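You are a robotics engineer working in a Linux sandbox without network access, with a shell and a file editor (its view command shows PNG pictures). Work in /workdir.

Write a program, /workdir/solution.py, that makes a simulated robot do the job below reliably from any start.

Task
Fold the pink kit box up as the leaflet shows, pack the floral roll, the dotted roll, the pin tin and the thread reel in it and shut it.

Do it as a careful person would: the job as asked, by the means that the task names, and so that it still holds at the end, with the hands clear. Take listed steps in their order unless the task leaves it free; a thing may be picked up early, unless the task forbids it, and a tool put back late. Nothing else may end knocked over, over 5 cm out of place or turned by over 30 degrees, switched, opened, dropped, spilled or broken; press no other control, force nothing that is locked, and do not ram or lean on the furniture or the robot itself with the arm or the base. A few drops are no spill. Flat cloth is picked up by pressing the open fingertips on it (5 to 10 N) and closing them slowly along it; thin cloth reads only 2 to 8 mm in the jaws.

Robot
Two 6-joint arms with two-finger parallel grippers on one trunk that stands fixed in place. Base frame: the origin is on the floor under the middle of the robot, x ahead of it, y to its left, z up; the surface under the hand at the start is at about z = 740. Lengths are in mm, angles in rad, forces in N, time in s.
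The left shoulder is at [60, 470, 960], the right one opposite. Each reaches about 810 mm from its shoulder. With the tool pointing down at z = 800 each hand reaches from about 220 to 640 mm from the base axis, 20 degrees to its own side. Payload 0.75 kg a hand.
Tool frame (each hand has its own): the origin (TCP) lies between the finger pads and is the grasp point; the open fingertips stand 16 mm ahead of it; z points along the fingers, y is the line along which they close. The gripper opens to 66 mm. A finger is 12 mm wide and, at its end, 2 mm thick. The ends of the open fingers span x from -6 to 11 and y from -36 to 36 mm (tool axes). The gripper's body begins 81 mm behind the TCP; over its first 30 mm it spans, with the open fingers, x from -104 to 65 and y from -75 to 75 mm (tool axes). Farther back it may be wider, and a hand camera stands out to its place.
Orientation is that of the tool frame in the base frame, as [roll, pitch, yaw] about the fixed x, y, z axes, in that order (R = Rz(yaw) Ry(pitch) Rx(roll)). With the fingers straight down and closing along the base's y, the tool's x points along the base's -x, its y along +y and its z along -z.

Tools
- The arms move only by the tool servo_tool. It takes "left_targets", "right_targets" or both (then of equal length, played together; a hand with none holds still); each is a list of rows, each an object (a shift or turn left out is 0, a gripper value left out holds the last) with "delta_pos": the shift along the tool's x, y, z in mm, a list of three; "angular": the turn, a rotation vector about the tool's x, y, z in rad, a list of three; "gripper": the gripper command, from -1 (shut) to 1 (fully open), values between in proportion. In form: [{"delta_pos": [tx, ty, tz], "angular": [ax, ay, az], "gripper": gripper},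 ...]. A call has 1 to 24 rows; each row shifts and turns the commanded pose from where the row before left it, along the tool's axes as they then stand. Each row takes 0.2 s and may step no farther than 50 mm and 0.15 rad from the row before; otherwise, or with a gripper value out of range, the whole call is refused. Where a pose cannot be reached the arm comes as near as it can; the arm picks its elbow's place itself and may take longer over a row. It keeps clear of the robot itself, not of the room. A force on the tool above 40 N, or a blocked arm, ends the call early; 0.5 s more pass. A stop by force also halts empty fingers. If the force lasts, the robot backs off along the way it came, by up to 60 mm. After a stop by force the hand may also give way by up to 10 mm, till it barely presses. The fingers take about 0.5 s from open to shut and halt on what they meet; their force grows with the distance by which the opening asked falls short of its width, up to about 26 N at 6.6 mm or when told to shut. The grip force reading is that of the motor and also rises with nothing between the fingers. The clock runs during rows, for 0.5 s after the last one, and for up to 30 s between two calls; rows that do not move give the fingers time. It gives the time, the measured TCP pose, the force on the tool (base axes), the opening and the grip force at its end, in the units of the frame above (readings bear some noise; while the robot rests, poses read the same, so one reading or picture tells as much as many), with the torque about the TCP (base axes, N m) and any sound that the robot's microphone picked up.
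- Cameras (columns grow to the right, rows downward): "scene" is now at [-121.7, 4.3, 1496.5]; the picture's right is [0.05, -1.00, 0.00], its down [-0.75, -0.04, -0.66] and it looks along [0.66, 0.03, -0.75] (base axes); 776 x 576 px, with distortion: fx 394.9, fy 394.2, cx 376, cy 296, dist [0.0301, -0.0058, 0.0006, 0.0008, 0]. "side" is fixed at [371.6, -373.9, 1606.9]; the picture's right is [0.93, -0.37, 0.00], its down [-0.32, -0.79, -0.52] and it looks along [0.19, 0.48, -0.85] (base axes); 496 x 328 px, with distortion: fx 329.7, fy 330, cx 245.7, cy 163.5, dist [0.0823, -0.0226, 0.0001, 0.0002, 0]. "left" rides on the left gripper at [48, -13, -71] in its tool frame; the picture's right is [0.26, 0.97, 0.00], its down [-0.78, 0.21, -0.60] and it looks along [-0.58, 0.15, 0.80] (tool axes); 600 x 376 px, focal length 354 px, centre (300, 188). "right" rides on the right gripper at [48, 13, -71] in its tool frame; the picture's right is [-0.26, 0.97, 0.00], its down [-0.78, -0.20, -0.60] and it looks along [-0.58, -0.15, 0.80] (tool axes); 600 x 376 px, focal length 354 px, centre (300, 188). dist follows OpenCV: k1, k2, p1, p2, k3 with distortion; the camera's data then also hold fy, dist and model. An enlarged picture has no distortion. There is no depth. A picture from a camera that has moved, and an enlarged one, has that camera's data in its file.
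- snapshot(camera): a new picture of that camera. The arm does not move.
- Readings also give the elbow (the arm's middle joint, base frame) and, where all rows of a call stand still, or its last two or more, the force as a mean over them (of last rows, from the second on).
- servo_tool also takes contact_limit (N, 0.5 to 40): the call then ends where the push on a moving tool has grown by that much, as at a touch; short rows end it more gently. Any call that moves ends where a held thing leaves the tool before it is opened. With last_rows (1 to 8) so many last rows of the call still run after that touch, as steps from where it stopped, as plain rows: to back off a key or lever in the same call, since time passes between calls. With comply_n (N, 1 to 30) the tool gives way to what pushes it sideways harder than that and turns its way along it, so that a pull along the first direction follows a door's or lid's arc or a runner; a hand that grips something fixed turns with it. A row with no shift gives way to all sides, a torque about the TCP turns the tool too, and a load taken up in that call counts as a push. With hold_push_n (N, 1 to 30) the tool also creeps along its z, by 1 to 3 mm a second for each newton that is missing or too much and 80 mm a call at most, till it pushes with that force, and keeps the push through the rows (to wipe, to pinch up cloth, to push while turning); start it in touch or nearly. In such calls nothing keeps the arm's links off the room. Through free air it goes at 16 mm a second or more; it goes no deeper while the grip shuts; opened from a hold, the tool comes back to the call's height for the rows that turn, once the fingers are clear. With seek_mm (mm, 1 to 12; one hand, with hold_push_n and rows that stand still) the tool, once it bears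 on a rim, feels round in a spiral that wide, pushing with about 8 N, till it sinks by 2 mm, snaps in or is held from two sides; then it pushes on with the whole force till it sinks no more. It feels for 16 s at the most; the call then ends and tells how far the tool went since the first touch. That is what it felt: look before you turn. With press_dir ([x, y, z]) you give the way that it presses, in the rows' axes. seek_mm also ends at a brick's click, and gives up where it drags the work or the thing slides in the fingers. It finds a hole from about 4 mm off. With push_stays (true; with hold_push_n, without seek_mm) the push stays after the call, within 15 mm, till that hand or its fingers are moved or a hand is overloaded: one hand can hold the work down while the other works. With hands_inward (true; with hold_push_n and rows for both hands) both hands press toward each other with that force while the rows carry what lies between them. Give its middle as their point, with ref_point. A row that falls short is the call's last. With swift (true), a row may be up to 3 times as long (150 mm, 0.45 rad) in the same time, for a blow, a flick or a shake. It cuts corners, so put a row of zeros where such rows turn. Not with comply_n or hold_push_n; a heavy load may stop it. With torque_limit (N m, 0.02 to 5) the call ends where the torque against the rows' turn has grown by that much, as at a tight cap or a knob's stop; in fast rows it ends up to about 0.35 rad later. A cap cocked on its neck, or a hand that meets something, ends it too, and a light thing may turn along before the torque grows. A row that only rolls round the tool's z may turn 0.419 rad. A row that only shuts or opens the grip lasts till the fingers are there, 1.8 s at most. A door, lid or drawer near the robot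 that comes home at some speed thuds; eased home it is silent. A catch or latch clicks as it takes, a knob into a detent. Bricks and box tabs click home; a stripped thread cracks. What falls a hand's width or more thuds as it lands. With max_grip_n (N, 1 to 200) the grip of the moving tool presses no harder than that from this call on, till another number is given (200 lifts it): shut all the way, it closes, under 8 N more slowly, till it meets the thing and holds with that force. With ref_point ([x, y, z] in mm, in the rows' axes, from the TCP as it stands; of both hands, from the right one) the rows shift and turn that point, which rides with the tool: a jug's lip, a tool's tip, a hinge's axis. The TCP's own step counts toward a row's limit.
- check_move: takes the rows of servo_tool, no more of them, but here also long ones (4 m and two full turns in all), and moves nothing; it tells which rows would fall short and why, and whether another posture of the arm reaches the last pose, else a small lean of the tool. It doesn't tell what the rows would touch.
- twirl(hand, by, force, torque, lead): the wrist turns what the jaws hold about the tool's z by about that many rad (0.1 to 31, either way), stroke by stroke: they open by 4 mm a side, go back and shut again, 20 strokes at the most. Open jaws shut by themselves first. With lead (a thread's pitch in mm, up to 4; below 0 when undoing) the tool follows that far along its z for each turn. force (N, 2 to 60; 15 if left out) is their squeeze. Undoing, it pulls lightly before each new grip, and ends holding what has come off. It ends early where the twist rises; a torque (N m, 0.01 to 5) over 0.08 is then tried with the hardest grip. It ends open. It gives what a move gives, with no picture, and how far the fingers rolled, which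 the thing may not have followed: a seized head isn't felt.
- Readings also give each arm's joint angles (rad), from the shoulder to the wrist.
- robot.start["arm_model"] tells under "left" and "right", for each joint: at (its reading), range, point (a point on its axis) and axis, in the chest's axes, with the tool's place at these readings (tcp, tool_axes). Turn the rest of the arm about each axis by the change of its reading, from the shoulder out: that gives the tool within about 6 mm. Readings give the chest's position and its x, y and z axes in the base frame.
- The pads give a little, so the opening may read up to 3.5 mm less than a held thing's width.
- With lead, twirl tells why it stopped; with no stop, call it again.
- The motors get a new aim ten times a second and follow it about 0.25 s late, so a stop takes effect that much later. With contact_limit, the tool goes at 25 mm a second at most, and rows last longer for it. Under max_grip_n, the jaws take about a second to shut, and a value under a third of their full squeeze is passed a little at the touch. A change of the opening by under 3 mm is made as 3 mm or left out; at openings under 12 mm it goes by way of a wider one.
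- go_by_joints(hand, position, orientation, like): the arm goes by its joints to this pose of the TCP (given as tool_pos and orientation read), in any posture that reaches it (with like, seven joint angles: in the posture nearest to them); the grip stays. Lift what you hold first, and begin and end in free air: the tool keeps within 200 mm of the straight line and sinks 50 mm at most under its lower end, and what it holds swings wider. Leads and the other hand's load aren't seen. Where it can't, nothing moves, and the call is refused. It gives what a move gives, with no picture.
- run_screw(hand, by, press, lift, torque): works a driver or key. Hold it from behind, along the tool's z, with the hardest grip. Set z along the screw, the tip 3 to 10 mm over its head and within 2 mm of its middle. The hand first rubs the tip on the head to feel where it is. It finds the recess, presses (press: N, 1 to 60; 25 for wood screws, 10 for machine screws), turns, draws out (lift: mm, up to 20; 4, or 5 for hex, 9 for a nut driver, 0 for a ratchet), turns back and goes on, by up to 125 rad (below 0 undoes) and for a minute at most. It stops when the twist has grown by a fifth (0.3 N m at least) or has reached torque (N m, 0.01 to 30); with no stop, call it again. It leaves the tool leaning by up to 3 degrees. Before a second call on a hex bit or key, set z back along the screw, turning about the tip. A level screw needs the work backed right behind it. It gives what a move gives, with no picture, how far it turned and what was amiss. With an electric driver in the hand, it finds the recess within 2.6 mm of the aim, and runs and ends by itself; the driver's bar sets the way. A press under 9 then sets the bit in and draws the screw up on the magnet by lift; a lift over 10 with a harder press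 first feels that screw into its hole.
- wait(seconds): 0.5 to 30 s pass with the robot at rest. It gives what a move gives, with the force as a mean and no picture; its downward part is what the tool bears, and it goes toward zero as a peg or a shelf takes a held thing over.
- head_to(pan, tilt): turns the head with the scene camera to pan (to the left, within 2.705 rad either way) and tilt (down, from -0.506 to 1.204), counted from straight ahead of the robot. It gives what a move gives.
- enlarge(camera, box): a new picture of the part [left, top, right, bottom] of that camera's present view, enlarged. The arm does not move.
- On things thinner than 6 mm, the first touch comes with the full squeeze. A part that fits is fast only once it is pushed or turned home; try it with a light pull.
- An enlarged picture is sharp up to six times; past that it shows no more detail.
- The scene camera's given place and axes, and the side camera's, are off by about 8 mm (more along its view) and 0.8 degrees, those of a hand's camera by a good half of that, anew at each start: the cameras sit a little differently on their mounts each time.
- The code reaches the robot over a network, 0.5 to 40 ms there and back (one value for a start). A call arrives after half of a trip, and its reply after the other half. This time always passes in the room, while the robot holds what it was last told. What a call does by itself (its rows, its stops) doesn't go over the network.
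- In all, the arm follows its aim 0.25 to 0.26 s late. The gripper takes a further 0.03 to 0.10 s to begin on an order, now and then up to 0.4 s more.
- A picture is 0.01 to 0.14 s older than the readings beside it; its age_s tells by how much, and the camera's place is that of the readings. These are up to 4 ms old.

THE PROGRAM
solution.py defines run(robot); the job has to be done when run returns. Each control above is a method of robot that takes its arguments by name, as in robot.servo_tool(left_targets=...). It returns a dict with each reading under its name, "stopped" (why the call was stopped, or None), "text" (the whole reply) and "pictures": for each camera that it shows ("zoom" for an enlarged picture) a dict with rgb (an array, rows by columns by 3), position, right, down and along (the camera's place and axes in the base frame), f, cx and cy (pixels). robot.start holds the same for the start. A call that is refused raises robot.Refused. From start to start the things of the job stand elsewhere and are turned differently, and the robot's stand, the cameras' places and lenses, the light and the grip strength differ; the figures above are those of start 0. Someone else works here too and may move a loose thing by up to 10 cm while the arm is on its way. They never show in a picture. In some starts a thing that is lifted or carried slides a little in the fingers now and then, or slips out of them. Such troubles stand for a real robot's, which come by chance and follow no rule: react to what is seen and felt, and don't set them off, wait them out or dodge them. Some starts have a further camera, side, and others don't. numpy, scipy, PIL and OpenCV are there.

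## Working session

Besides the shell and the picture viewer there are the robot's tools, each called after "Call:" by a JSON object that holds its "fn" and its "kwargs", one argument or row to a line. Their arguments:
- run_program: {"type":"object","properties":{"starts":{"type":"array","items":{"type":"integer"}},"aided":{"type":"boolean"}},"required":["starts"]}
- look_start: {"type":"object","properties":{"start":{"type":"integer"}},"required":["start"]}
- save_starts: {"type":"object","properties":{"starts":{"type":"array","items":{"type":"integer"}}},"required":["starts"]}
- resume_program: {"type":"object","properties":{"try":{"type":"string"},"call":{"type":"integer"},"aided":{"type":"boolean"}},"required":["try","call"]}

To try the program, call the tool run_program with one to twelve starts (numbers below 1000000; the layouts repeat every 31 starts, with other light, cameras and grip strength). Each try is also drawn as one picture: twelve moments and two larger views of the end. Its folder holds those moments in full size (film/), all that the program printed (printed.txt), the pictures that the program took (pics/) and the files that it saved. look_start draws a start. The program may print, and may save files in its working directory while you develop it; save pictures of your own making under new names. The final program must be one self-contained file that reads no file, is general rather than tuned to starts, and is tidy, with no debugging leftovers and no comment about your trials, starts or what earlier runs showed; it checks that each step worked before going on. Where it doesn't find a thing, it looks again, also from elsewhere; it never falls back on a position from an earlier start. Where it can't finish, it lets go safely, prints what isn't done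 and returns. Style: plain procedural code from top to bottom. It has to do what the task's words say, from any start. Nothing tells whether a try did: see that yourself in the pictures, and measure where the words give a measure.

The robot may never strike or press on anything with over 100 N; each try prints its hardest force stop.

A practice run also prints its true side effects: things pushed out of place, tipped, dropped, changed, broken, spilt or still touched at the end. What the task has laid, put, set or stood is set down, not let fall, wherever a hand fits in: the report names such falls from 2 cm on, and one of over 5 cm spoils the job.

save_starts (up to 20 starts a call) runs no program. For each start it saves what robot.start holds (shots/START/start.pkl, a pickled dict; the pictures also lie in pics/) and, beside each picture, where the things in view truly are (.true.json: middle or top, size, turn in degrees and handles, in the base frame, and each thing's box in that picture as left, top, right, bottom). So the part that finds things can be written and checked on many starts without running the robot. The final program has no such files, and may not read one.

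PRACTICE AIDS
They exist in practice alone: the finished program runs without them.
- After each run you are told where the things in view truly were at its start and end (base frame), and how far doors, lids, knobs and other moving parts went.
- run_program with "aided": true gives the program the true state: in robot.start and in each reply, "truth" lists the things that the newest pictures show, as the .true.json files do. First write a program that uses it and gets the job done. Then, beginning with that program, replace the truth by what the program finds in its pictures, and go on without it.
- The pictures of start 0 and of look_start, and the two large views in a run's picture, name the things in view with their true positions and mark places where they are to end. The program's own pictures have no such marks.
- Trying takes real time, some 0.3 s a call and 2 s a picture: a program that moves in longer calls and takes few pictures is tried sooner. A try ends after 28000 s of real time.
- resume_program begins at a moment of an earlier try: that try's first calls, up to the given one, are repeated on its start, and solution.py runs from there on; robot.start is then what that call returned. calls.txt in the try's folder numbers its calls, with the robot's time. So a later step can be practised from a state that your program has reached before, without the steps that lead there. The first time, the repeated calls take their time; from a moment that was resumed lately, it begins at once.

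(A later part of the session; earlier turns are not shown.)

Call:
{"fn": "run_program", "kwargs": {
  "starts": [0,2,7,8,16,19,23,27],
  "aided": true
}}

```text
start 0: the program ran to its end; ended at 1100 s after 540 calls; force stops 0; side effects: none; picture: runs/074_start0/film.png
truly, at the start (base frame, mm): pink kit box middle [550.0, 267.0, 741.0], turned 4.0 degrees; floral roll middle [587.0, -66.0, 754.0], turned -55.0 degrees; pink kit box inside top [550.0, 269.0, 743.0], turned 4.0 degrees; dotted roll middle [597.0, -192.0, 754.0], turned -45.0 degrees; pin tin middle [416.0, -183.0, 750.0], turned -107.0 degrees; thread reel middle [486.0, -79.0, 757.0], turned -180.0 degrees; pink kit box left side middle [426.0, 258.0, 741.0], turned to 0.0 degrees (shut 90.0, open 0.0); pink kit box left front ear middle [434.0, 156.0, 741.0], turned to -0.0 degrees (shut 90.0, open 0.0); pink kit box left back ear middle [419.0, 356.0, 741.0], turned to 0.0 degrees (shut 90.0, open 0.0); pink kit box front wall middle [557.0, 168.0, 741.0], turned to -0.0 degrees (shut 90.0, open 0.0); pink kit box wall top middle [559.0, 142.0, 741.0], turned to -0.0 degrees (shut 90.0, open 0.0); pink kit box inner wall middle [561.0, 117.0, 741.0], turned to 0.0 degrees (shut 90.0, open 0.0); pink kit box back wall middle [543.0, 366.0, 741.0], turned to -0.0 degrees (shut 90.0, open 0.0); pink kit box left lid wing middle [422.0, 454.0, 741.0], turned to 0.0 degrees (shut 90.0, open 0.0); pink kit box right side middle [674.0, 276.0, 741.0], turned to 0.0 degrees (shut 90.0, open 0.0); pink kit box lid middle [536.0, 460.0, 741.0], turned to 0.0 degrees (shut 90.0, open 0.0)
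truly, at the end (base frame, mm): pink kit box middle [389.0, 57.0, 742.0], turned -2.0 degrees; floral roll middle [447.0, 63.0, 757.0], turned -1.0 degrees; pink kit box inside top [389.0, 58.0, 743.0], turned -2.0 degrees; dotted roll middle [330.0, 62.0, 757.0], turned 0.0 degrees; pin tin middle [386.0, 41.0, 753.0], turned -1.0 degrees; thread reel middle [393.0, 102.0, 760.0], turned -61.0 degrees; pink kit box left back ear middle [315.0, 132.0, 764.0], turned to 89.4 degrees (shut 90.0, open 0.0); pink kit box wall top middle [387.0, -17.0, 786.0], turned to 94.9 degrees (shut 90.0, open 0.0); pink kit box back wall middle [391.0, 134.0, 764.0], turned to 87.4 degrees (shut 90.0, open 0.0); pink kit box left front ear middle [314.0, -15.0, 764.0], turned to 89.6 degrees (shut 90.0, open 0.0); pink kit box front wall middle [387.0, -20.0, 764.0], turned to 89.4 degrees (shut 90.0, open 0.0); pink kit box inner wall middle [387.0, -13.0, 764.0], turned to 84.2 degrees (shut 90.0, open 0.0); pink kit box lid flap middle [387.0, -9.0, 762.0], turned to 84.4 degrees (shut 90.0, open 0.0); pink kit box right front ear middle [459.0, -19.0, 763.0], turned to 89.6 degrees (shut 90.0, open 0.0); pink kit box right back ear middle [467.0, 128.0, 763.0], turned to 89.4 degrees (shut 90.0, open 0.0); pink kit box left lid wing middle [295.0, 64.0, 766.0], turned to 101.2 degrees (shut 90.0, open 0.0)
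truly, parts that move: pink kit box left side turns from 90 (shut) to 0 (open) degrees: 0 at the start, 0 to 135.5 on the way, 89.8 at the end; pink kit box left front ear turns from 90 (shut) to 0 (open) degrees: -0 at the start, -3.1 to 145.8 on the way, 89.6 at the end; pink kit box left back ear turns from 90 (shut) to 0 (open) degrees: 0 at the start, -3.1 to 156.1 on the way, 89.4 at the end; pink kit box front wall turns from 90 (shut) to 0 (open) degrees: -0 at the start, -0.1 to 91.8 on the way, 89.4 at the end; pink kit box wall top turns from 90 (shut) to 0 (open) degrees: -0 at the start, -0 to 95 on the way, 94.9 at the end; pink kit box inner wall turns from 90 (shut) to 0 (open) degrees: 0 at the start, 0 to 111.5 on the way, 84.2 at the end; pink kit box back wall turns from 90 (shut) to 0 (open) degrees: -0 at the start, -0.3 to 90.6 on the way, 87.4 at the end; pink kit box left lid wing turns from 90 (shut) to 0 (open) degrees: 0 at the start, 0 to 169.7 on the way, 101.2 at the end
The box is folded, packed and shut.

start 2: the program ran to its end; ended at 1080 s after 543 calls; force stops 0; side effects: none; picture: runs/074_start2/film.png
truly, at the start (base frame, mm): pink kit box middle [394.0, 224.0, 741.0], turned -71.0 degrees; floral roll middle [510.0, -2.0, 754.0], turned -66.0 degrees; pink kit box inside top [396.0, 224.0, 743.0], turned -71.0 degrees; dotted roll middle [464.0, -139.0, 754.0], turned 97.0 degrees; pin tin middle [331.0, -125.0, 750.0], turned -96.0 degrees; thread reel middle [316.0, -40.0, 757.0], turned -166.0 degrees; pink kit box front wall middle [300.0, 191.0, 741.0], turned to -0.0 degrees (shut 90.0, open 0.0); pink kit box wall top middle [276.0, 183.0, 741.0], turned to -0.0 degrees (shut 90.0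, open 0.0); pink kit box inner wall middle [252.0, 175.0, 741.0], turned to 0.0 degrees (shut 90.0, open 0.0); pink kit box left side middle [353.0, 341.0, 741.0], turned to 0.0 degrees (shut 90.0, open 0.0); pink kit box left front ear middle [257.0, 308.0, 741.0], turned to -0.0 degrees (shut 90.0, open 0.0); pink kit box back wall middle [488.0, 256.0, 741.0], turned to -0.0 degrees (shut 90.0, open 0.0); pink kit box right side middle [435.0, 107.0, 741.0], turned to 0.0 degrees (shut 90.0, open 0.0); pink kit box right front ear middle [339.0, 73.0, 741.0], turned to -0.0 degrees (shut 90.0, open 0.0); pink kit box left back ear middle [447.0, 373.0, 741.0], turned to 0.0 degrees (shut 90.0, open 0.0); pink kit box right back ear middle [528.0, 139.0, 741.0], turned to 0.0 degrees (shut 90.0, open 0.0)
truly, at the end (base frame, mm): pink kit box middle [392.0, 62.0, 741.0], turned -1.0 degrees; floral roll middle [446.0, 67.0, 757.0], turned -1.0 degrees; pink kit box inside top [392.0, 63.0, 743.0], turned -1.0 degrees; dotted roll middle [333.0, 67.0, 757.0], turned 179.0 degrees; pin tin middle [391.0, 45.0, 753.0], turned -2.0 degrees; thread reel middle [394.0, 110.0, 760.0], turned -168.0 degrees; pink kit box left back ear middle [318.0, 137.0, 764.0], turned to 89.5 degrees (shut 90.0, open 0.0); pink kit box back wall middle [394.0, 139.0, 764.0], turned to 87.4 degrees (shut 90.0, open 0.0); pink kit box wall top middle [390.0, -12.0, 786.0], turned to 94.9 degrees (shut 90.0, open 0.0); pink kit box left front ear middle [317.0, -10.0, 764.0], turned to 89.6 degrees (shut 90.0, open 0.0); pink kit box front wall middle [390.0, -15.0, 764.0], turned to 89.4 degrees (shut 90.0, open 0.0); pink kit box inner wall middle [390.0, -8.0, 764.0], turned to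 84.2 degrees (shut 90.0, open 0.0); pink kit box lid flap middle [390.0, -3.0, 762.0], turned to 84.4 degrees (shut 90.0, open 0.0); pink kit box right back ear middle [470.0, 133.0, 764.0], turned to 89.4 degrees (shut 90.0, open 0.0); pink kit box right front ear middle [463.0, -14.0, 764.0], turned to 89.6 degrees (shut 90.0, open 0.0); pink kit box left lid wing middle [298.0, 69.0, 766.0], turned to 98.7 degrees (shut 90.0, open 0.0)
truly, parts that move: pink kit box front wall turns from 90 (shut) to 0 (open) degrees: -0 at the start, -0.1 to 92 on the way, 89.4 at the end; pink kit box wall top turns from 90 (shut) to 0 (open) degrees: -0 at the start, -0 to 94.9 on the way, 94.9 at the end; pink kit box inner wall turns from 90 (shut) to 0 (open) degrees: 0 at the start, 0 to 111.6 on the way, 84.2 at the end; pink kit box left side turns from 90 (shut) to 0 (open) degrees: 0 at the start, 0 to 136.7 on the way, 89.8 at the end; pink kit box left front ear turns from 90 (shut) to 0 (open) degrees: -0 at the start, -4.8 to 137.7 on the way, 89.6 at the end; pink kit box back wall turns from 90 (shut) to 0 (open) degrees: -0 at the start, -0.5 to 90.7 on the way, 87.4 at the end; pink kit box right side turns from 90 (shut) to 0 (open) degrees: 0 at the start, 0 to 140.3 on the way, 90.8 at the end; pink kit box right front ear turns from 90 (shut) to 0 (open) degrees: -0 at the start, -12.3 to 144.5 on the way, 89.6 at the end
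The box is folded, packed and shut.

start 7: the program ran to its end; ended at 1058 s after 529 calls; force stops 1, the hardest at 45 N; side effects: none; picture: runs/074_start7/film.png
truly, at the start (base frame, mm): pink kit box middle [537.0, 308.0, 741.0], turned -23.0 degrees; floral roll middle [563.0, 17.0, 754.0], turned 86.0 degrees; pink kit box inside top [538.0, 310.0, 743.0], turned -23.0 degrees; dotted roll middle [606.0, -72.0, 754.0], turned -69.0 degrees; pin tin middle [454.0, -50.0, 750.0], turned -114.0 degrees; thread reel middle [446.0, 27.0, 757.0], turned -173.0 degrees; pink kit box left front ear middle [383.0, 264.0, 741.0], turned to -0.0 degrees (shut 90.0, open 0.0); pink kit box inner wall middle [478.0, 170.0, 741.0], turned to 0.0 degrees (shut 90.0, open 0.0); pink kit box wall top middle [488.0, 193.0, 741.0], turned to -0.0 degrees (shut 90.0, open 0.0); pink kit box front wall middle [498.0, 217.0, 741.0], turned to -0.0 degrees (shut 90.0, open 0.0); pink kit box left side middle [423.0, 358.0, 741.0], turned to 0.0 degrees (shut 90.0, open 0.0); pink kit box left back ear middle [463.0, 448.0, 741.0], turned to 0.0 degrees (shut 90.0, open 0.0); pink kit box right front ear middle [611.0, 166.0, 741.0], turned to -0.0 degrees (shut 90.0, open 0.0)
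truly, at the end (base frame, mm): pink kit box middle [400.0, 63.0, 741.0], turned -2.0 degrees; floral roll middle [458.0, 72.0, 757.0], turned -1.0 degrees; pink kit box inside top [400.0, 65.0, 743.0], turned -2.0 degrees; dotted roll middle [340.0, 70.0, 757.0], turned -1.0 degrees; pin tin middle [396.0, 50.0, 753.0], turned 0.0 degrees; thread reel middle [401.0, 106.0, 760.0], turned -85.0 degrees; pink kit box left back ear middle [326.0, 139.0, 764.0], turned to 89.4 degrees (shut 90.0, open 0.0); pink kit box back wall middle [402.0, 141.0, 764.0], turned to 87.4 degrees (shut 90.0, open 0.0); pink kit box wall top middle [398.0, -10.0, 786.0], turned to 94.9 degrees (shut 90.0, open 0.0); pink kit box left front ear middle [325.0, -8.0, 764.0], turned to 89.6 degrees (shut 90.0, open 0.0); pink kit box front wall middle [398.0, -13.0, 764.0], turned to 89.4 degrees (shut 90.0, open 0.0); pink kit box inner wall middle [398.0, -6.0, 764.0], turned to 84.2 degrees (shut 90.0, open 0.0); pink kit box lid flap middle [398.0, -2.0, 762.0], turned to 84.4 degrees (shut 90.0, open 0.0); pink kit box right back ear middle [477.0, 135.0, 763.0], turned to 89.5 degrees (shut 90.0, open 0.0); pink kit box right front ear middle [470.0, -12.0, 763.0], turned to 89.6 degrees (shut 90.0, open 0.0); pink kit box left lid wing middle [305.0, 71.0, 766.0], turned to 98.0 degrees (shut 90.0, open 0.0)
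truly, parts that move: pink kit box left front ear turns from 90 (shut) to 0 (open) degrees: -0 at the start, -9.6 to 137.6 on the way, 89.6 at the end; pink kit box inner wall turns from 90 (shut) to 0 (open) degrees: 0 at the start, 0 to 112.4 on the way, 84.2 at the end; pink kit box wall top turns from 90 (shut) to 0 (open) degrees: -0 at the start, -0 to 95 on the way, 94.9 at the end; pink kit box front wall turns from 90 (shut) to 0 (open) degrees: -0 at the start, -0.1 to 90.6 on the way, 89.4 at the end; pink kit box left side turns from 90 (shut) to 0 (open) degrees: 0 at the start, 0 to 139 on the way, 89.8 at the end; pink kit box left back ear turns from 90 (shut) to 0 (open) degrees: 0 at the start, -9.6 to 151.3 on the way, 89.4 at the end; pink kit box right front ear turns from 90 (shut) to 0 (open) degrees: -0 at the start, -13.2 to 136.5 on the way, 89.6 at the end; pink kit box left lid wing turns from 90 (shut) to 0 (open) degrees: 0 at the start, 0 to 165.1 on the way, 98 at the end
The box is folded, packed and shut.

start 8: the program ran to its end; ended at 368 s after 192 calls; force stops 0; side effects: none; picture: runs/074_start8/film.png
truly, at the start (base frame, mm): pink kit box middle [320.0, 413.0, 741.0], turned 18.0 degrees; floral roll middle [435.0, 94.0, 754.0], turned 66.0 degrees; pink kit box inside top [320.0, 415.0, 743.0], turned 18.0 degrees; dotted roll middle [485.0, -51.0, 754.0], turned -147.0 degrees; pin tin middle [325.0, -7.0, 750.0], turned -87.0 degrees; thread reel middle [321.0, 75.0, 757.0], turned 166.0 degrees; pink kit box front wall middle [350.0, 319.0, 741.0], turned to -0.0 degrees (shut 90.0, open 0.0); pink kit box wall top middle [358.0, 294.0, 741.0], turned to -0.0 degrees (shut 90.0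, open 0.0); pink kit box inner wall middle [366.0, 270.0, 741.0], turned to 0.0 degrees (shut 90.0, open 0.0); pink kit box left side middle [202.0, 376.0, 741.0], turned to 0.0 degrees (shut 90.0, open 0.0); pink kit box left front ear middle [233.0, 279.0, 741.0], turned to -0.0 degrees (shut 90.0, open 0.0); pink kit box right side middle [439.0, 451.0, 741.0], turned to 0.0 degrees (shut 90.0, open 0.0); pink kit box right front ear middle [469.0, 354.0, 741.0], turned to -0.0 degrees (shut 90.0, open 0.0); pink kit box back wall middle [290.0, 508.0, 741.0], turned to -0.0 degrees (shut 90.0, open 0.0); pink kit box left back ear middle [172.0, 470.0, 741.0], turned to 0.0 degrees (shut 90.0, open 0.0); pink kit box right back ear middle [409.0, 545.0, 741.0], turned to 0.0 degrees (shut 90.0, open 0.0)
truly, at the end (base frame, mm): pink kit box middle [404.0, 227.0, 742.0], turned -1.0 degrees; floral roll middle [571.0, -207.0, 754.0], turned -1.0 degrees; pink kit box inside top [404.0, 228.0, 743.0], turned -1.0 degrees; dotted roll middle [486.0, -202.0, 754.0], turned 179.0 degrees; pin tin middle [346.0, -239.0, 750.0], turned 0.0 degrees; thread reel middle [308.0, -166.0, 757.0], turned -166.0 degrees; pink kit box left side middle [300.0, 229.0, 764.0], turned to 82.7 degrees (shut 90.0, open 0.0); pink kit box left front ear middle [297.0, 127.0, 764.0], turned to 0.1 degrees (shut 90.0, open 0.0); pink kit box left back ear middle [302.0, 328.0, 764.0], turned to 0.1 degrees (shut 90.0, open 0.0); pink kit box front wall middle [402.0, 127.0, 742.0], turned to 0.0 degrees (shut 90.0, open 0.0); pink kit box back wall middle [406.0, 326.0, 742.0], turned to -0.0 degrees (shut 90.0, open 0.0); pink kit box wall top middle [401.0, 101.0, 742.0], turned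 to 0.0 degrees (shut 90.0, open 0.0); pink kit box inner wall middle [401.0, 76.0, 742.0], turned to -0.0 degrees (shut 90.0, open 0.0); pink kit box right side middle [508.0, 224.0, 764.0], turned to 83.3 degrees (shut 90.0, open 0.0); pink kit box left lid wing middle [294.0, 425.0, 742.0], turned to 0.1 degrees (shut 90.0, open 0.0); pink kit box right front ear middle [508.0, 123.0, 764.0], turned to -5.1 degrees (shut 90.0, open 0.0)
truly, parts that move: pink kit box front wall turns from 90 (shut) to 0 (open) degrees: -0 at the start, -0 to 0.1 on the way, 0 at the end; pink kit box wall top turns from 90 (shut) to 0 (open) degrees: -0 at the start, -0 to -0 on the way, 0 at the end; pink kit box inner wall turns from 90 (shut) to 0 (open) degrees: 0 at the start, 0 to 0 on the way, -0 at the end; pink kit box left side turns from 90 (shut) to 0 (open) degrees: 0 at the start, 0 to 139.3 on the way, 82.7 at the end; pink kit box left front ear turns from 90 (shut) to 0 (open) degrees: -0 at the start, -10.3 to 0.1 on the way, 0.1 at the end; pink kit box right side turns from 90 (shut) to 0 (open) degrees: 0 at the start, 0 to 142.8 on the way, 83.3 at the end; pink kit box right front ear turns from 90 (shut) to 0 (open) degrees: -0 at the start, -18.9 to -0 on the way, -5.1 at the end; pink kit box back wall turns from 90 (shut) to 0 (open) degrees: -0 at the start, -0 to 0.1 on the way, -0 at the end
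Gave up, as the things could not be moved out of the way. Not done: raising the sides, turning the ears in, folding the front wall, folding the lid's wings and flap, packing the things, shutting the lid.

start 16: the program ran to its end; ended at 445 s after 230 calls; force stops 4, the hardest at 54 N; side effects: none; picture: runs/074_start16/film.png
truly, at the start (base frame, mm): pink kit box middle [422.0, 283.0, 741.0], turned 45.0 degrees; floral roll middle [492.0, 46.0, 754.0], turned 80.0 degrees; pink kit box inside top [421.0, 284.0, 743.0], turned 45.0 degrees; dotted roll middle [443.0, -94.0, 754.0], turned 2.0 degrees; pin tin middle [296.0, -82.0, 750.0], turned -90.0 degrees; thread reel middle [335.0, -6.0, 757.0], turned 179.0 degrees; pink kit box back wall middle [351.0, 353.0, 741.0], turned to -0.0 degrees (shut 90.0, open 0.0); pink kit box left front ear middle [407.0, 123.0, 741.0], turned to -0.0 degrees (shut 90.0, open 0.0); pink kit box right back ear middle [439.0, 441.0, 741.0], turned to 0.0 degrees (shut 90.0, open 0.0); pink kit box right side middle [509.0, 371.0, 741.0], turned to 0.0 degrees (shut 90.0, open 0.0); pink kit box lid middle [285.0, 419.0, 741.0], turned to 0.0 degrees (shut 90.0, open 0.0); pink kit box left back ear middle [265.0, 265.0, 741.0], turned to 0.0 degrees (shut 90.0, open 0.0); pink kit box front wall middle [492.0, 213.0, 741.0], turned to -0.0 degrees (shut 90.0, open 0.0); pink kit box left side middle [334.0, 195.0, 741.0], turned to 0.0 degrees (shut 90.0, open 0.0); pink kit box right lid wing middle [363.0, 502.0, 741.0], turned to 0.0 degrees (shut 90.0, open 0.0); pink kit box wall top middle [511.0, 195.0, 741.0], turned to -0.0 degrees (shut 90.0, open 0.0)
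truly, at the end (base frame, mm): pink kit box middle [392.0, 61.0, 742.0], turned 2.0 degrees; floral roll middle [408.0, -264.0, 754.0], turned -1.0 degrees; pink kit box inside top [392.0, 63.0, 743.0], turned 2.0 degrees; dotted roll middle [483.0, -205.0, 754.0], turned -1.0 degrees; pin tin middle [304.0, -242.0, 750.0], turned 1.0 degrees; thread reel middle [314.0, -168.0, 757.0], turned -176.0 degrees; pink kit box lid flap middle [382.0, 344.0, 741.0], turned to 0.0 degrees (shut 90.0, open 0.0); pink kit box left lid wing middle [271.0, 253.0, 742.0], turned to 0.0 degrees (shut 90.0, open 0.0); pink kit box lid middle [385.0, 254.0, 742.0], turned to 0.0 degrees (shut 90.0, open 0.0); pink kit box inner wall middle [398.0, -89.0, 742.0], turned to -0.0 degrees (shut 90.0, open 0.0); pink kit box right lid wing middle [499.0, 261.0, 742.0], turned to 0.6 degrees (shut 90.0, open 0.0); pink kit box left back ear middle [282.0, 156.0, 763.0], turned to 0.2 degrees (shut 90.0, open 0.0); pink kit box left front ear middle [289.0, -45.0, 763.0], turned to 0.1 degrees (shut 90.0, open 0.0); pink kit box wall top middle [397.0, -64.0, 742.0], turned to -0.0 degrees (shut 90.0, open 0.0); pink kit box back wall middle [389.0, 160.0, 742.0], turned to -0.0 degrees (shut 90.0, open 0.0); pink kit box front wall middle [396.0, -38.0, 742.0], turned to 0.3 degrees (shut 90.0, open 0.0)
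truly, parts that move: pink kit box back wall turns from 90 (shut) to 0 (open) degrees: -0 at the start, -0.2 to 0.2 on the way, -0 at the end; pink kit box left front ear turns from 90 (shut) to 0 (open) degrees: -0 at the start, -12.5 to 0.1 on the way, 0.1 at the end; pink kit box right back ear turns from 90 (shut) to 0 (open) degrees: 0 at the start, -13.9 to 0.1 on the way, 0.1 at the end; pink kit box right side turns from 90 (shut) to 0 (open) degrees: 0 at the start, 0 to 141.1 on the way, 83.5 at the end; pink kit box lid turns from 90 (shut) to 0 (open) degrees: 0 at the start, 0 to 0.1 on the way, 0 at the end; pink kit box left back ear turns from 90 (shut) to 0 (open) degrees: 0 at the start, -12.4 to 0.2 on the way, 0.2 at the end; pink kit box front wall turns from 90 (shut) to 0 (open) degrees: -0 at the start, -0 to 0.4 on the way, 0.3 at the end; pink kit box left side turns from 90 (shut) to 0 (open) degrees: 0 at the start, 0 to 140.4 on the way, 76.2 at the end
Gave up, as the left back ear would not stay in. Not done: turning the ears in, folding the front wall, folding the lid's wings and flap, packing the things, shutting the lid.

start 19: the program ran to its end; ended at 1083 s after 549 calls; force stops 1, the hardest at 46 N; side effects: none; picture: runs/074_start19/film.png
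truly, at the start (base frame, mm): pink kit box middle [421.0, 248.0, 741.0], turned 176.0 degrees; floral roll middle [430.0, -85.0, 754.0], turned -90.0 degrees; pink kit box inside top [421.0, 247.0, 743.0], turned 176.0 degrees; dotted roll middle [406.0, -200.0, 754.0], turned -73.0 degrees; pin tin middle [293.0, -168.0, 750.0], turned -84.0 degrees; thread reel middle [273.0, -78.0, 757.0], turned 157.0 degrees; pink kit box lid flap middle [403.0, -34.0, 741.0], turned to 0.0 degrees (shut 90.0, open 0.0); pink kit box right back ear middle [291.0, 158.0, 741.0], turned to 0.0 degrees (shut 90.0, open 0.0); pink kit box right lid wing middle [295.0, 60.0, 741.0], turned to 0.0 degrees (shut 90.0, open 0.0); pink kit box lid middle [409.0, 55.0, 741.0], turned to 0.0 degrees (shut 90.0, open 0.0); pink kit box back wall middle [415.0, 149.0, 741.0], turned to -0.0 degrees (shut 90.0, open 0.0); pink kit box right side middle [297.0, 256.0, 741.0], turned to 0.0 degrees (shut 90.0, open 0.0); pink kit box left lid wing middle [522.0, 45.0, 741.0], turned to 0.0 degrees (shut 90.0, open 0.0); pink kit box right front ear middle [304.0, 358.0, 741.0], turned to -0.0 degrees (shut 90.0, open 0.0); pink kit box front wall middle [428.0, 347.0, 741.0], turned to -0.0 degrees (shut 90.0, open 0.0); pink kit box left back ear middle [539.0, 142.0, 741.0], turned to 0.0 degrees (shut 90.0, open 0.0)
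truly, at the end (base frame, mm): pink kit box middle [400.0, 54.0, 742.0], turned -2.0 degrees; floral roll middle [458.0, 59.0, 757.0], turned -2.0 degrees; pink kit box inside top [400.0, 55.0, 743.0], turned -2.0 degrees; dotted roll middle [343.0, 61.0, 757.0], turned -2.0 degrees; pin tin middle [399.0, 37.0, 753.0], turned 179.0 degrees; thread reel middle [404.0, 97.0, 760.0], turned 157.0 degrees; pink kit box left back ear middle [326.0, 129.0, 764.0], turned to 89.4 degrees (shut 90.0, open 0.0); pink kit box wall top middle [398.0, -20.0, 786.0], turned to 94.9 degrees (shut 90.0, open 0.0); pink kit box left front ear middle [325.0, -18.0, 764.0], turned to 89.6 degrees (shut 90.0, open 0.0); pink kit box back wall middle [402.0, 131.0, 764.0], turned to 87.4 degrees (shut 90.0, open 0.0); pink kit box front wall middle [398.0, -23.0, 764.0], turned to 89.4 degrees (shut 90.0, open 0.0); pink kit box inner wall middle [398.0, -16.0, 764.0], turned to 84.2 degrees (shut 90.0, open 0.0); pink kit box lid flap middle [398.0, -11.0, 762.0], turned to 84.4 degrees (shut 90.0, open 0.0); pink kit box right front ear middle [471.0, -22.0, 764.0], turned to 89.6 degrees (shut 90.0, open 0.0); pink kit box right back ear middle [478.0, 125.0, 763.0], turned to 89.4 degrees (shut 90.0, open 0.0); pink kit box left lid wing middle [306.0, 61.0, 766.0], turned to 99.8 degrees (shut 90.0, open 0.0)
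truly, parts that move: pink kit box lid flap turns from 90 (shut) to 0 (open) degrees: 0 at the start, 0 to 116.7 on the way, 84.4 at the end; pink kit box right back ear turns from 90 (shut) to 0 (open) degrees: 0 at the start, -5.4 to 150.4 on the way, 89.4 at the end; pink kit box right lid wing turns from 90 (shut) to 0 (open) degrees: 0 at the start, 0 to 169.6 on the way, 101.1 at the end; pink kit box lid turns from 90 (shut) to 0 (open) degrees: 0 at the start, -0.1 to 95.2 on the way, 95.2 at the end; pink kit box back wall turns from 90 (shut) to 0 (open) degrees: -0 at the start, -0.8 to 90.6 on the way, 87.4 at the end; pink kit box right side turns from 90 (shut) to 0 (open) degrees: 0 at the start, 0 to 137.3 on the way, 91 at the end; pink kit box left lid wing turns from 90 (shut) to 0 (open) degrees: 0 at the start, 0 to 167.8 on the way, 99.8 at the end; pink kit box right front ear turns from 90 (shut) to 0 (open) degrees: -0 at the start, -5.4 to 150.3 on the way, 89.6 at the end
The box is folded, packed and shut.

start 23: the program ran to its end; ended at 950 s after 488 calls; force stops 3, the hardest at 49 N; side effects: none; picture: runs/074_start23/film.png
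truly, at the start (base frame, mm): pink kit box middle [433.0, 218.0, 741.0], turned -5.0 degrees; floral roll middle [382.0, -68.0, 754.0], turned -16.0 degrees; pink kit box inside top [433.0, 220.0, 743.0], turned -5.0 degrees; dotted roll middle [484.0, -190.0, 754.0], turned 75.0 degrees; pin tin middle [279.0, -169.0, 750.0], turned -100.0 degrees; thread reel middle [299.0, -107.0, 757.0], turned 174.0 degrees; pink kit box left front ear middle [301.0, 127.0, 741.0], turned to -0.0 degrees (shut 90.0, open 0.0); pink kit box inner wall middle [421.0, 68.0, 741.0], turned to 0.0 degrees (shut 90.0, open 0.0); pink kit box left side middle [309.0, 228.0, 741.0], turned to 0.0 degrees (shut 90.0, open 0.0); pink kit box wall top middle [423.0, 94.0, 741.0], turned to -0.0 degrees (shut 90.0, open 0.0); pink kit box front wall middle [425.0, 119.0, 741.0], turned to -0.0 degrees (shut 90.0, open 0.0); pink kit box left back ear middle [317.0, 327.0, 741.0], turned to 0.0 degrees (shut 90.0, open 0.0); pink kit box right front ear middle [548.0, 107.0, 741.0], turned to -0.0 degrees (shut 90.0, open 0.0); pink kit box back wall middle [440.0, 317.0, 741.0], turned to -0.0 degrees (shut 90.0, open 0.0)
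truly, at the end (base frame, mm): pink kit box middle [377.0, 62.0, 741.0], turned 1.0 degrees; floral roll middle [436.0, 70.0, 757.0], turned 1.0 degrees; pink kit box inside top [377.0, 64.0, 743.0], turned 1.0 degrees; dotted roll middle [317.0, 58.0, 757.0], turned -178.0 degrees; pin tin middle [378.0, 44.0, 753.0], turned 2.0 degrees; thread reel middle [379.0, 103.0, 760.0], turned -32.0 degrees; pink kit box left back ear middle [300.0, 134.0, 764.0], turned to 89.4 degrees (shut 90.0, open 0.0); pink kit box back wall middle [376.0, 140.0, 764.0], turned to 87.4 degrees (shut 90.0, open 0.0); pink kit box wall top middle [379.0, -11.0, 786.0], turned to 94.9 degrees (shut 90.0, open 0.0); pink kit box left front ear middle [306.0, -12.0, 764.0], turned to 89.6 degrees (shut 90.0, open 0.0); pink kit box front wall middle [379.0, -14.0, 764.0], turned to 89.4 degrees (shut 90.0, open 0.0); pink kit box inner wall middle [378.0, -7.0, 764.0], turned to 84.2 degrees (shut 90.0, open 0.0); pink kit box lid flap middle [378.0, -3.0, 762.0], turned to 84.4 degrees (shut 90.0, open 0.0); pink kit box right back ear middle [451.0, 137.0, 763.0], turned to 89.5 degrees (shut 90.0, open 0.0); pink kit box right front ear middle [451.0, -10.0, 763.0], turned to 89.6 degrees (shut 90.0, open 0.0); pink kit box lid middle [377.0, 69.0, 783.0], turned to 95.2 degrees (shut 90.0, open 0.0)
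truly, parts that move: pink kit box left front ear turns from 90 (shut) to 0 (open) degrees: -0 at the start, -9.3 to 142.8 on the way, 89.6 at the end; pink kit box inner wall turns from 90 (shut) to 0 (open) degrees: 0 at the start, 0 to 111.8 on the way, 84.2 at the end; pink kit box left side turns from 90 (shut) to 0 (open) degrees: 0 at the start, 0 to 138.9 on the way, 89.8 at the end; pink kit box wall top turns from 90 (shut) to 0 (open) degrees: -0 at the start, -0 to 94.9 on the way, 94.9 at the end; pink kit box front wall turns from 90 (shut) to 0 (open) degrees: -0 at the start, -0.1 to 90.6 on the way, 89.4 at the end; pink kit box left back ear turns from 90 (shut) to 0 (open) degrees: 0 at the start, -9.3 to 141.3 on the way, 89.4 at the end; pink kit box right front ear turns from 90 (shut) to 0 (open) degrees: -0 at the start, -12 to 146 on the way, 89.6 at the end; pink kit box back wall turns from 90 (shut) to 0 (open) degrees: -0 at the start, -0.9 to 90.6 on the way, 87.4 at the end
The box is folded, packed and shut.

start 27: the program ran to its end; ended at 1266 s after 664 calls; force stops 2, the hardest at 45 N; side effects: none; picture: runs/074_start27/film.png
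truly, at the start (base frame, mm): pink kit box middle [315.0, 170.0, 741.0], turned -102.0 degrees; floral roll middle [422.0, -86.0, 754.0], turned 93.0 degrees; pink kit box inside top [316.0, 169.0, 743.0], turned -102.0 degrees; dotted roll middle [441.0, -198.0, 754.0], turned 52.0 degrees; pin tin middle [305.0, -154.0, 750.0], turned -84.0 degrees; thread reel middle [305.0, -61.0, 757.0], turned 176.0 degrees; pink kit box right back ear middle [385.0, 28.0, 741.0], turned to 0.0 degrees (shut 90.0, open 0.0); pink kit box right side middle [289.0, 48.0, 741.0], turned to 0.0 degrees (shut 90.0, open 0.0); pink kit box back wall middle [412.0, 149.0, 741.0], turned to -0.0 degrees (shut 90.0, open 0.0); pink kit box front wall middle [218.0, 191.0, 741.0], turned to -0.0 degrees (shut 90.0, open 0.0); pink kit box right lid wing middle [483.0, 17.0, 741.0], turned to 0.0 degrees (shut 90.0, open 0.0); pink kit box wall top middle [192.0, 196.0, 741.0], turned to -0.0 degrees (shut 90.0, open 0.0); pink kit box left side middle [341.0, 291.0, 741.0], turned to 0.0 degrees (shut 90.0, open 0.0); pink kit box right front ear middle [189.0, 70.0, 741.0], turned to -0.0 degrees (shut 90.0, open 0.0); pink kit box inner wall middle [168.0, 201.0, 741.0], turned to -0.0 degrees (shut 90.0, open 0.0); pink kit box left back ear middle [437.0, 270.0, 741.0], turned to 0.0 degrees (shut 90.0, open 0.0)
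truly, at the end (base frame, mm): pink kit box middle [403.0, 68.0, 742.0], turned 0.0 degrees; floral roll middle [459.0, 75.0, 757.0], turned 180.0 degrees; pink kit box inside top [403.0, 70.0, 743.0], turned 0.0 degrees; dotted roll middle [341.0, 73.0, 757.0], turned -180.0 degrees; pin tin middle [402.0, 53.0, 753.0], turned 0.0 degrees; thread reel middle [404.0, 112.0, 760.0], turned -32.0 degrees; pink kit box left back ear middle [326.0, 141.0, 764.0], turned to 89.4 degrees (shut 90.0, open 0.0); pink kit box back wall middle [402.0, 146.0, 764.0], turned to 87.4 degrees (shut 90.0, open 0.0); pink kit box left front ear middle [330.0, -6.0, 764.0], turned to 89.6 degrees (shut 90.0, open 0.0); pink kit box wall top middle [403.0, -5.0, 786.0], turned to 94.9 degrees (shut 90.0, open 0.0); pink kit box front wall middle [403.0, -9.0, 764.0], turned to 89.4 degrees (shut 90.0, open 0.0); pink kit box right back ear middle [478.0, 142.0, 763.0], turned to 89.4 degrees (shut 90.0, open 0.0); pink kit box inner wall middle [403.0, -1.0, 764.0], turned to 84.2 degrees (shut 90.0, open 0.0); pink kit box lid flap middle [403.0, 3.0, 762.0], turned to 84.4 degrees (shut 90.0, open 0.0); pink kit box left lid wing middle [309.0, 72.0, 766.0], turned to 100.6 degrees (shut 90.0, open 0.0); pink kit box lid middle [403.0, 75.0, 783.0], turned to 95.2 degrees (shut 90.0, open 0.0)
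truly, parts that move: pink kit box right back ear turns from 90 (shut) to 0 (open) degrees: 0 at the start, -14.4 to 147.1 on the way, 89.4 at the end; pink kit box right side turns from 90 (shut) to 0 (open) degrees: 0 at the start, 0 to 141.3 on the way, 91.3 at the end; pink kit box back wall turns from 90 (shut) to 0 (open) degrees: -0 at the start, -0.9 to 90.6 on the way, 87.4 at the end; pink kit box front wall turns from 90 (shut) to 0 (open) degrees: -0 at the start, -0.1 to 90.6 on the way, 89.4 at the end; pink kit box right lid wing turns from 90 (shut) to 0 (open) degrees: 0 at the start, 0 to 171.4 on the way, 102.2 at the end; pink kit box wall top turns from 90 (shut) to 0 (open) degrees: -0 at the start, -0 to 95 on the way, 94.9 at the end; pink kit box left side turns from 90 (shut) to 0 (open) degrees: 0 at the start, 0 to 140.3 on the way, 89.8 at the end; pink kit box right front ear turns from 90 (shut) to 0 (open) degrees: -0 at the start, -23 to 141.3 on the way, 89.6 at the end
The box is folded, packed and shut.
```

```bash
cd /workdir; grep -v -e shares -e TEXT -e peek -e ' lift |' -e bears -e grazing -e 'bite ' runs/074_start8/log.txt | sed -n '/side1 done/,$p' | cut -c1-150 | grep -v 'found.*score 0.[4-9].*tilt 0' | tail -32; grep found runs/074_start8/log.txt | tail -4; grep room runs/074_start8/log.txt
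```

```text
shift pin tin right cost 3.1 az 4 lean (0, 0) to [ 350. -240.   90.]
   grip 39.3
   let go at 39.3 [-0.7 -0.4 -0.3]
   found floral roll [435.8  96.8 157. ] score 0.39 (+1 +3 +1 z754 tilt 0)
shift dotted roll right cost 6.2 az 124 lean (10, 0) to [ 490. -200.   90.]
   grip 35.3
   let go at 35.3 [-0.9  0.6 -1.3]
shift floral roll left cost 11.6 az 335 lean (5, 0) to [430.  40. -90.]
   grip 35.6
   let go at 35.6 [-2.   2.  -0.2]
shift floral roll right cost 6.0 az 92 lean (30, 0) to [ 570. -200.   90.]
   grip 35.3
   let go at 35.3 [ 3.5 -2.   0.8]
   found floral roll [ 576.2 -202.7   86. ] score 0.34 (+5 +4 -3 z754 tilt 0)
slide cost 2.3 right side 0 0 -1 11 [353.1 321.8   0.2] [400. 230.   0.]
   card 1.7 [-2.5  0.1 -0.5]
  c141 t277 box 402 228 -0.1 (-4 +2 +1) Rside=82(83) Rfe=-0(-5!) Rbe=-0(-5!)
stroke left side from 0 goal 137 cost 1.2 at 0
   top 51.5 | t16.1 w45.9 g0 l4 z23 I(2.6 -0.4) foot 1.1
  c154 t300 box 401 229 -0.3 (-4 +3 +1) Lside=0(0)
stroke left side from 0 goal 137 cost 1.4 at -1
   top 51.4 | t43.5 w49.8 g10 l10 z31 I(1.3 -0.9) foot 1.1
  c167 t320 box 400 229 -0.5 (-5 +2 +1) Lside=25(25) Rside=79(83!) Rfe=-0(-5!)
stroke left side from 25 goal 137 cost 1.2 at 0
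STOP stopped in row 14 (left hand): the held thing left the tool; the commanded pose is now the measured one
   top 44.3 | t43.8 w36.0 g0 l5 z26 I(2.7 -0.8) foot 1.1
  c180 t339 box 400 229 -0.5 (-5 +3 +0) Lside=51(51)
stroke left side from 51 goal 137 cost 1.2 at 0
   top 18.5 | t43.4 w13.5 g6 l3 z27 I(1.3 -0.7) foot 1.1
  c191 t367 box 399 229 -0.7 (-5 +2 +0) Lside=82(83) Rside=80(83!) Rfe=-0(-5!)
== side2 done: call 191, clock 367, real 639 | Lside=82 Rside=80
   found floral roll [715.5 810.3  88. ] score 1.00 (+145 +1017 -1 z754 tilt 0)
   found floral roll [715.5 810.3  88. ] score 1.00 (+145 +1017 -1 z754 tilt 0)
   found dotted roll [ 487.3 -200.1   89. ] score 0.99 (+1 +2 +0 z754 tilt 0)
   found pin tin [ 346.7 -238.1   91. ] score 0.82 (+1 +1 +1 z750 tilt 0)
   found thread reel [ 308.3 -165.2  160. ] score 0.64 (+0 +1 +56 z757 tilt 0)
room 252.0 -294.0 (np.float64(667.0), np.float64(138.0), np.float64(612.0))
```

```bash
cd /workdir; grep -v -e shares -e TEXT -e peek -e ' lift |' -e bears -e grazing -e 'bite ' runs/074_start16/log.txt | sed -n '/fold_sides done/,$p' | cut -c1-170 | head -30
```

```text
== fold_sides done: call 176, clock 348, real 611 | Lside=81 Rside=84
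  c180 t356 box 397 59 0.4 (+6 +2 +0)
  c183 t361 box 398 59 0.5 (+7 +2 +0)
  c186 t365 box 399 60 0.5 (+8 +3 +0)
  c189 t371 box 398 60 0.5 (+7 +3 +1)
clamp left side cost 1.0 48 1
STOP stopped in row 2 (right hand): the force on the tool passed its limit at 54 N (the readings are from after the stop); the commanded pose is now the measured one
FAILED fold_ear stopped in row 2 (right hand): the force on the tool passed its limit at 54 N (the readings are from after the stop); the commanded pose is now the measur
  c200 t390 box 401 59 0.2 (+8 +2 +0) Lside=79 Lbe=-0(0)
clamp left side cost 0.9 48 1
STOP stopped in row 2 (right hand): the force on the tool passed its limit at 51 N (the readings are from after the stop); the commanded pose is now the measured one
FAILED fold_ear stopped in row 2 (right hand): the force on the tool passed its limit at 51 N (the readings are from after the stop); the commanded pose is now the measur
  c210 t408 box 403 60 0.6 (+8 +3 +1) Lside=78 Lbe=-0(0)
clamp left side cost 0.9 48 1
STOP stopped in row 3 (right hand): the force on the tool passed its limit at 46 N (the readings are from after the stop); the commanded pose is now the measured one
FAILED fold_ear stopped in row 3 (right hand): the force on the tool passed its limit at 46 N (the readings are from after the stop); the commanded pose is now the measur
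  c220 t427 box 401 61 1.3 (+8 +2 +0) Lside=77 Lbe=0(0)
clamp left side cost 0.8 48 1
STOP stopped in row 3 (right hand): the force on the tool passed its limit at 41 N (the readings are from after the stop); the commanded pose is now the measured one
FAILED fold_ear stopped in row 3 (right hand): the force on the tool passed its limit at 41 N (the readings are from after the stop); the commanded pose is now the measur
  c230 t445 box 400 63 2.3 (+8 +2 +0) Lside=75 Lbe=-0(0)
```

```bash
cd /workdir; for s in 0 2 7 19 23 27; do echo "--- $s"; grep -e STOP -e FAILED -e ASTRAY -e REFUSED -e '^==' runs/074_start$s/log.txt | grep -v -e 'held thing' -e 'side[12] done' -e raised -e lifted -e half| sed -E 's/the force on the tool passed its limit//; s/\(the readings.*//; s/done: call/c/; s/, real.*//; s/clock/t/' | cut -c1-90 | paste -sd'|' ; done
```

```text
--- 0
== survey c 44, t 76|== fold_sides c 176, t 347|== fold_ears c 253, t 547|== fold_front c 318, t 663|== fold_wings c 446, t 925|== pack c 495, t 1009|== shut_lid c 540, t 1099
--- 2
== survey c 44, t 80|== fold_sides c 189, t 366|== fold_ears c 273, t 583|== fold_front c 334, t 695|== fold_wings c 440, t 894|FAILED shift something is under the fingers|== pack c 498, t 993|== shut_lid c 543, t 1080
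--- 7
== survey c 42, t 72|== fold_sides c 196, t 386|== fold_ears c 272, t 581|STOP stopped in row 2 (right hand):  at 45 N |FAILED stroke stopped in row 2 (right hand):  at 45 N |== fold_front c 341, t 699|== fold_wings c 435, t 880|== pack c 484, t 971|== shut_lid c 529, t 1057
--- 19
== survey c 44, t 79|== fold_sides c 182, t 353|== fold_ears c 258, t 546|== fold_front c 322, t 662|STOP stopped in row 2 (left hand):  at 46 N |FAILED stroke stopped in row 2 (left hand):  at 46 N |== fold_wings c 454, t 905|== pack c 504, t 995|== shut_lid c 549, t 1083
--- 23
== survey c 45, t 81|STOP stopped in row 2 (left hand):  at 45 N |FAILED stroke stopped in row 2 (left hand):  at 45 N |FAILED shift the dotted roll is not between the fingers|== fold_sides c 160, t 305|== fold_ears c 228, t 478|STOP stopped in row 2 (right hand):  at 47 N |FAILED stroke stopped in row 2 (right hand):  at 47 N |== fold_front c 294, t 593|STOP stopped in row 2 (left hand):  at 49 N |FAILED stroke stopped in row 2 (left hand):  at 49 N |== fold_wings c 393, t 776|== pack c 443, t 862|== shut_lid c 488, t 950
--- 27
== survey c 44, t 81|== fold_sides c 168, t 323|STOP stopped in row 5 (right hand):  at 45 N |FAILED fold_ear stopped in row 5 (right hand):  at 45 N |STOP stopped in row 4 (right hand):  at 44 N |FAILED fold_ear stopped in row 4 (right hand):  at 44 N |== fold_ears c 267, t 551|== fold_front c 443, t 842|== fold_wings c 559, t 1069|FAILED shift the floral roll is not between the fingers|== pack c 619, t 1180|== shut_lid c 664, t 1266
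```

```bash
cd /workdir; sed -n '191,197p' runs/074_start16/calls.txt | cut -c1-260; for s in 7 19 23; do grep -v -e shares -e TEXT -e peek runs/074_start$s/log.txt | grep -B4 'STOP.*force on' | cut -c1-130; done; ls runs/074_start16/film
```

```text
191 378.5 s servo_tool
192 380.1 s servo_tool
193 380.9 s servo_tool
194 381.7 s go_by_joints
195 382.4 s go_by_joints
196 383.7 s servo_tool
197 384.9 s servo_tool
   bears 25
   bite 58.6 | t-2.3 w54.9 g7 l3 z26 I(1.7 -0.0) foot -0.3
   lift | t16.9 w53.6 g13 l14 z30 I(1.7 -0.2) foot -0.3
   top 53.7 | t26.8 w52.5 g10 l13 z29 I(1.8 -0.6) foot -0.3
STOP stopped in row 2 (right hand): the force on the tool passed its limit at 45 N (the readings are from after the stop); the com
   bears 20
   bite 51.5 | t-1.8 w48.9 g5 l4 z31 I(1.3 -0.1) foot 0.7
   lift | t16.8 w46.9 g14 l9 z30 I(1.2 -0.3) foot 0.7
   top 43.1 | t43.3 w41.3 g10 l10 z36 I(1.7 -0.7) foot 0.7
STOP stopped in row 2 (left hand): the force on the tool passed its limit at 46 N (the readings are from after the stop); the comm
   bears 25
   bite 58.6 | t-2.6 w58.3 g5 l7 z28 I(-1.1 -0.3) foot 2.3
   lift | t16.2 w56.4 g12 l10 z26 I(-0.7 -0.2) foot 2.3
   top 52.8 | t43.3 w51.1 g9 l11 z30 I(-1.4 -0.6) foot 2.3
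STOP stopped in row 2 (left hand): the force on the tool passed its limit at 45 N (the readings are from after the stop); the comm
--
   bears 23
   bite 58.6 | t-2.2 w56.4 g9 l3 z25 I(0.7 0.1) foot 1.3
   lift | t16.6 w55.1 g13 l11 z27 I(0.4 -0.3) foot 1.3
   top 55.2 | t22.9 w54.3 g11 l13 z30 I(0.6 -0.1) foot 1.3
STOP stopped in row 2 (right hand): the force on the tool passed its limit at 47 N (the readings are from after the stop); the com
--
   bears 23
   bite 51.8 | t-2.4 w51.1 g6 l4 z25 I(-0.8 -0.0) foot 1.2
   lift | t16.5 w49.2 g11 l10 z30 I(-1.2 -0.6) foot 1.2
   top 45.0 | t43.4 w43.1 g8 l9 z35 I(-1.1 -0.8) foot 1.2
STOP stopped in row 2 (left hand): the force on the tool passed its limit at 49 N (the readings are from after the stop); the comm
00_0s.png
01_23s.png
02_43s.png
03_72s.png
04_95s.png
05_120s.png
06_152s.png
07_191s.png
08_246s.png
09_312s.png
10_371s.png
11_445s.png
```

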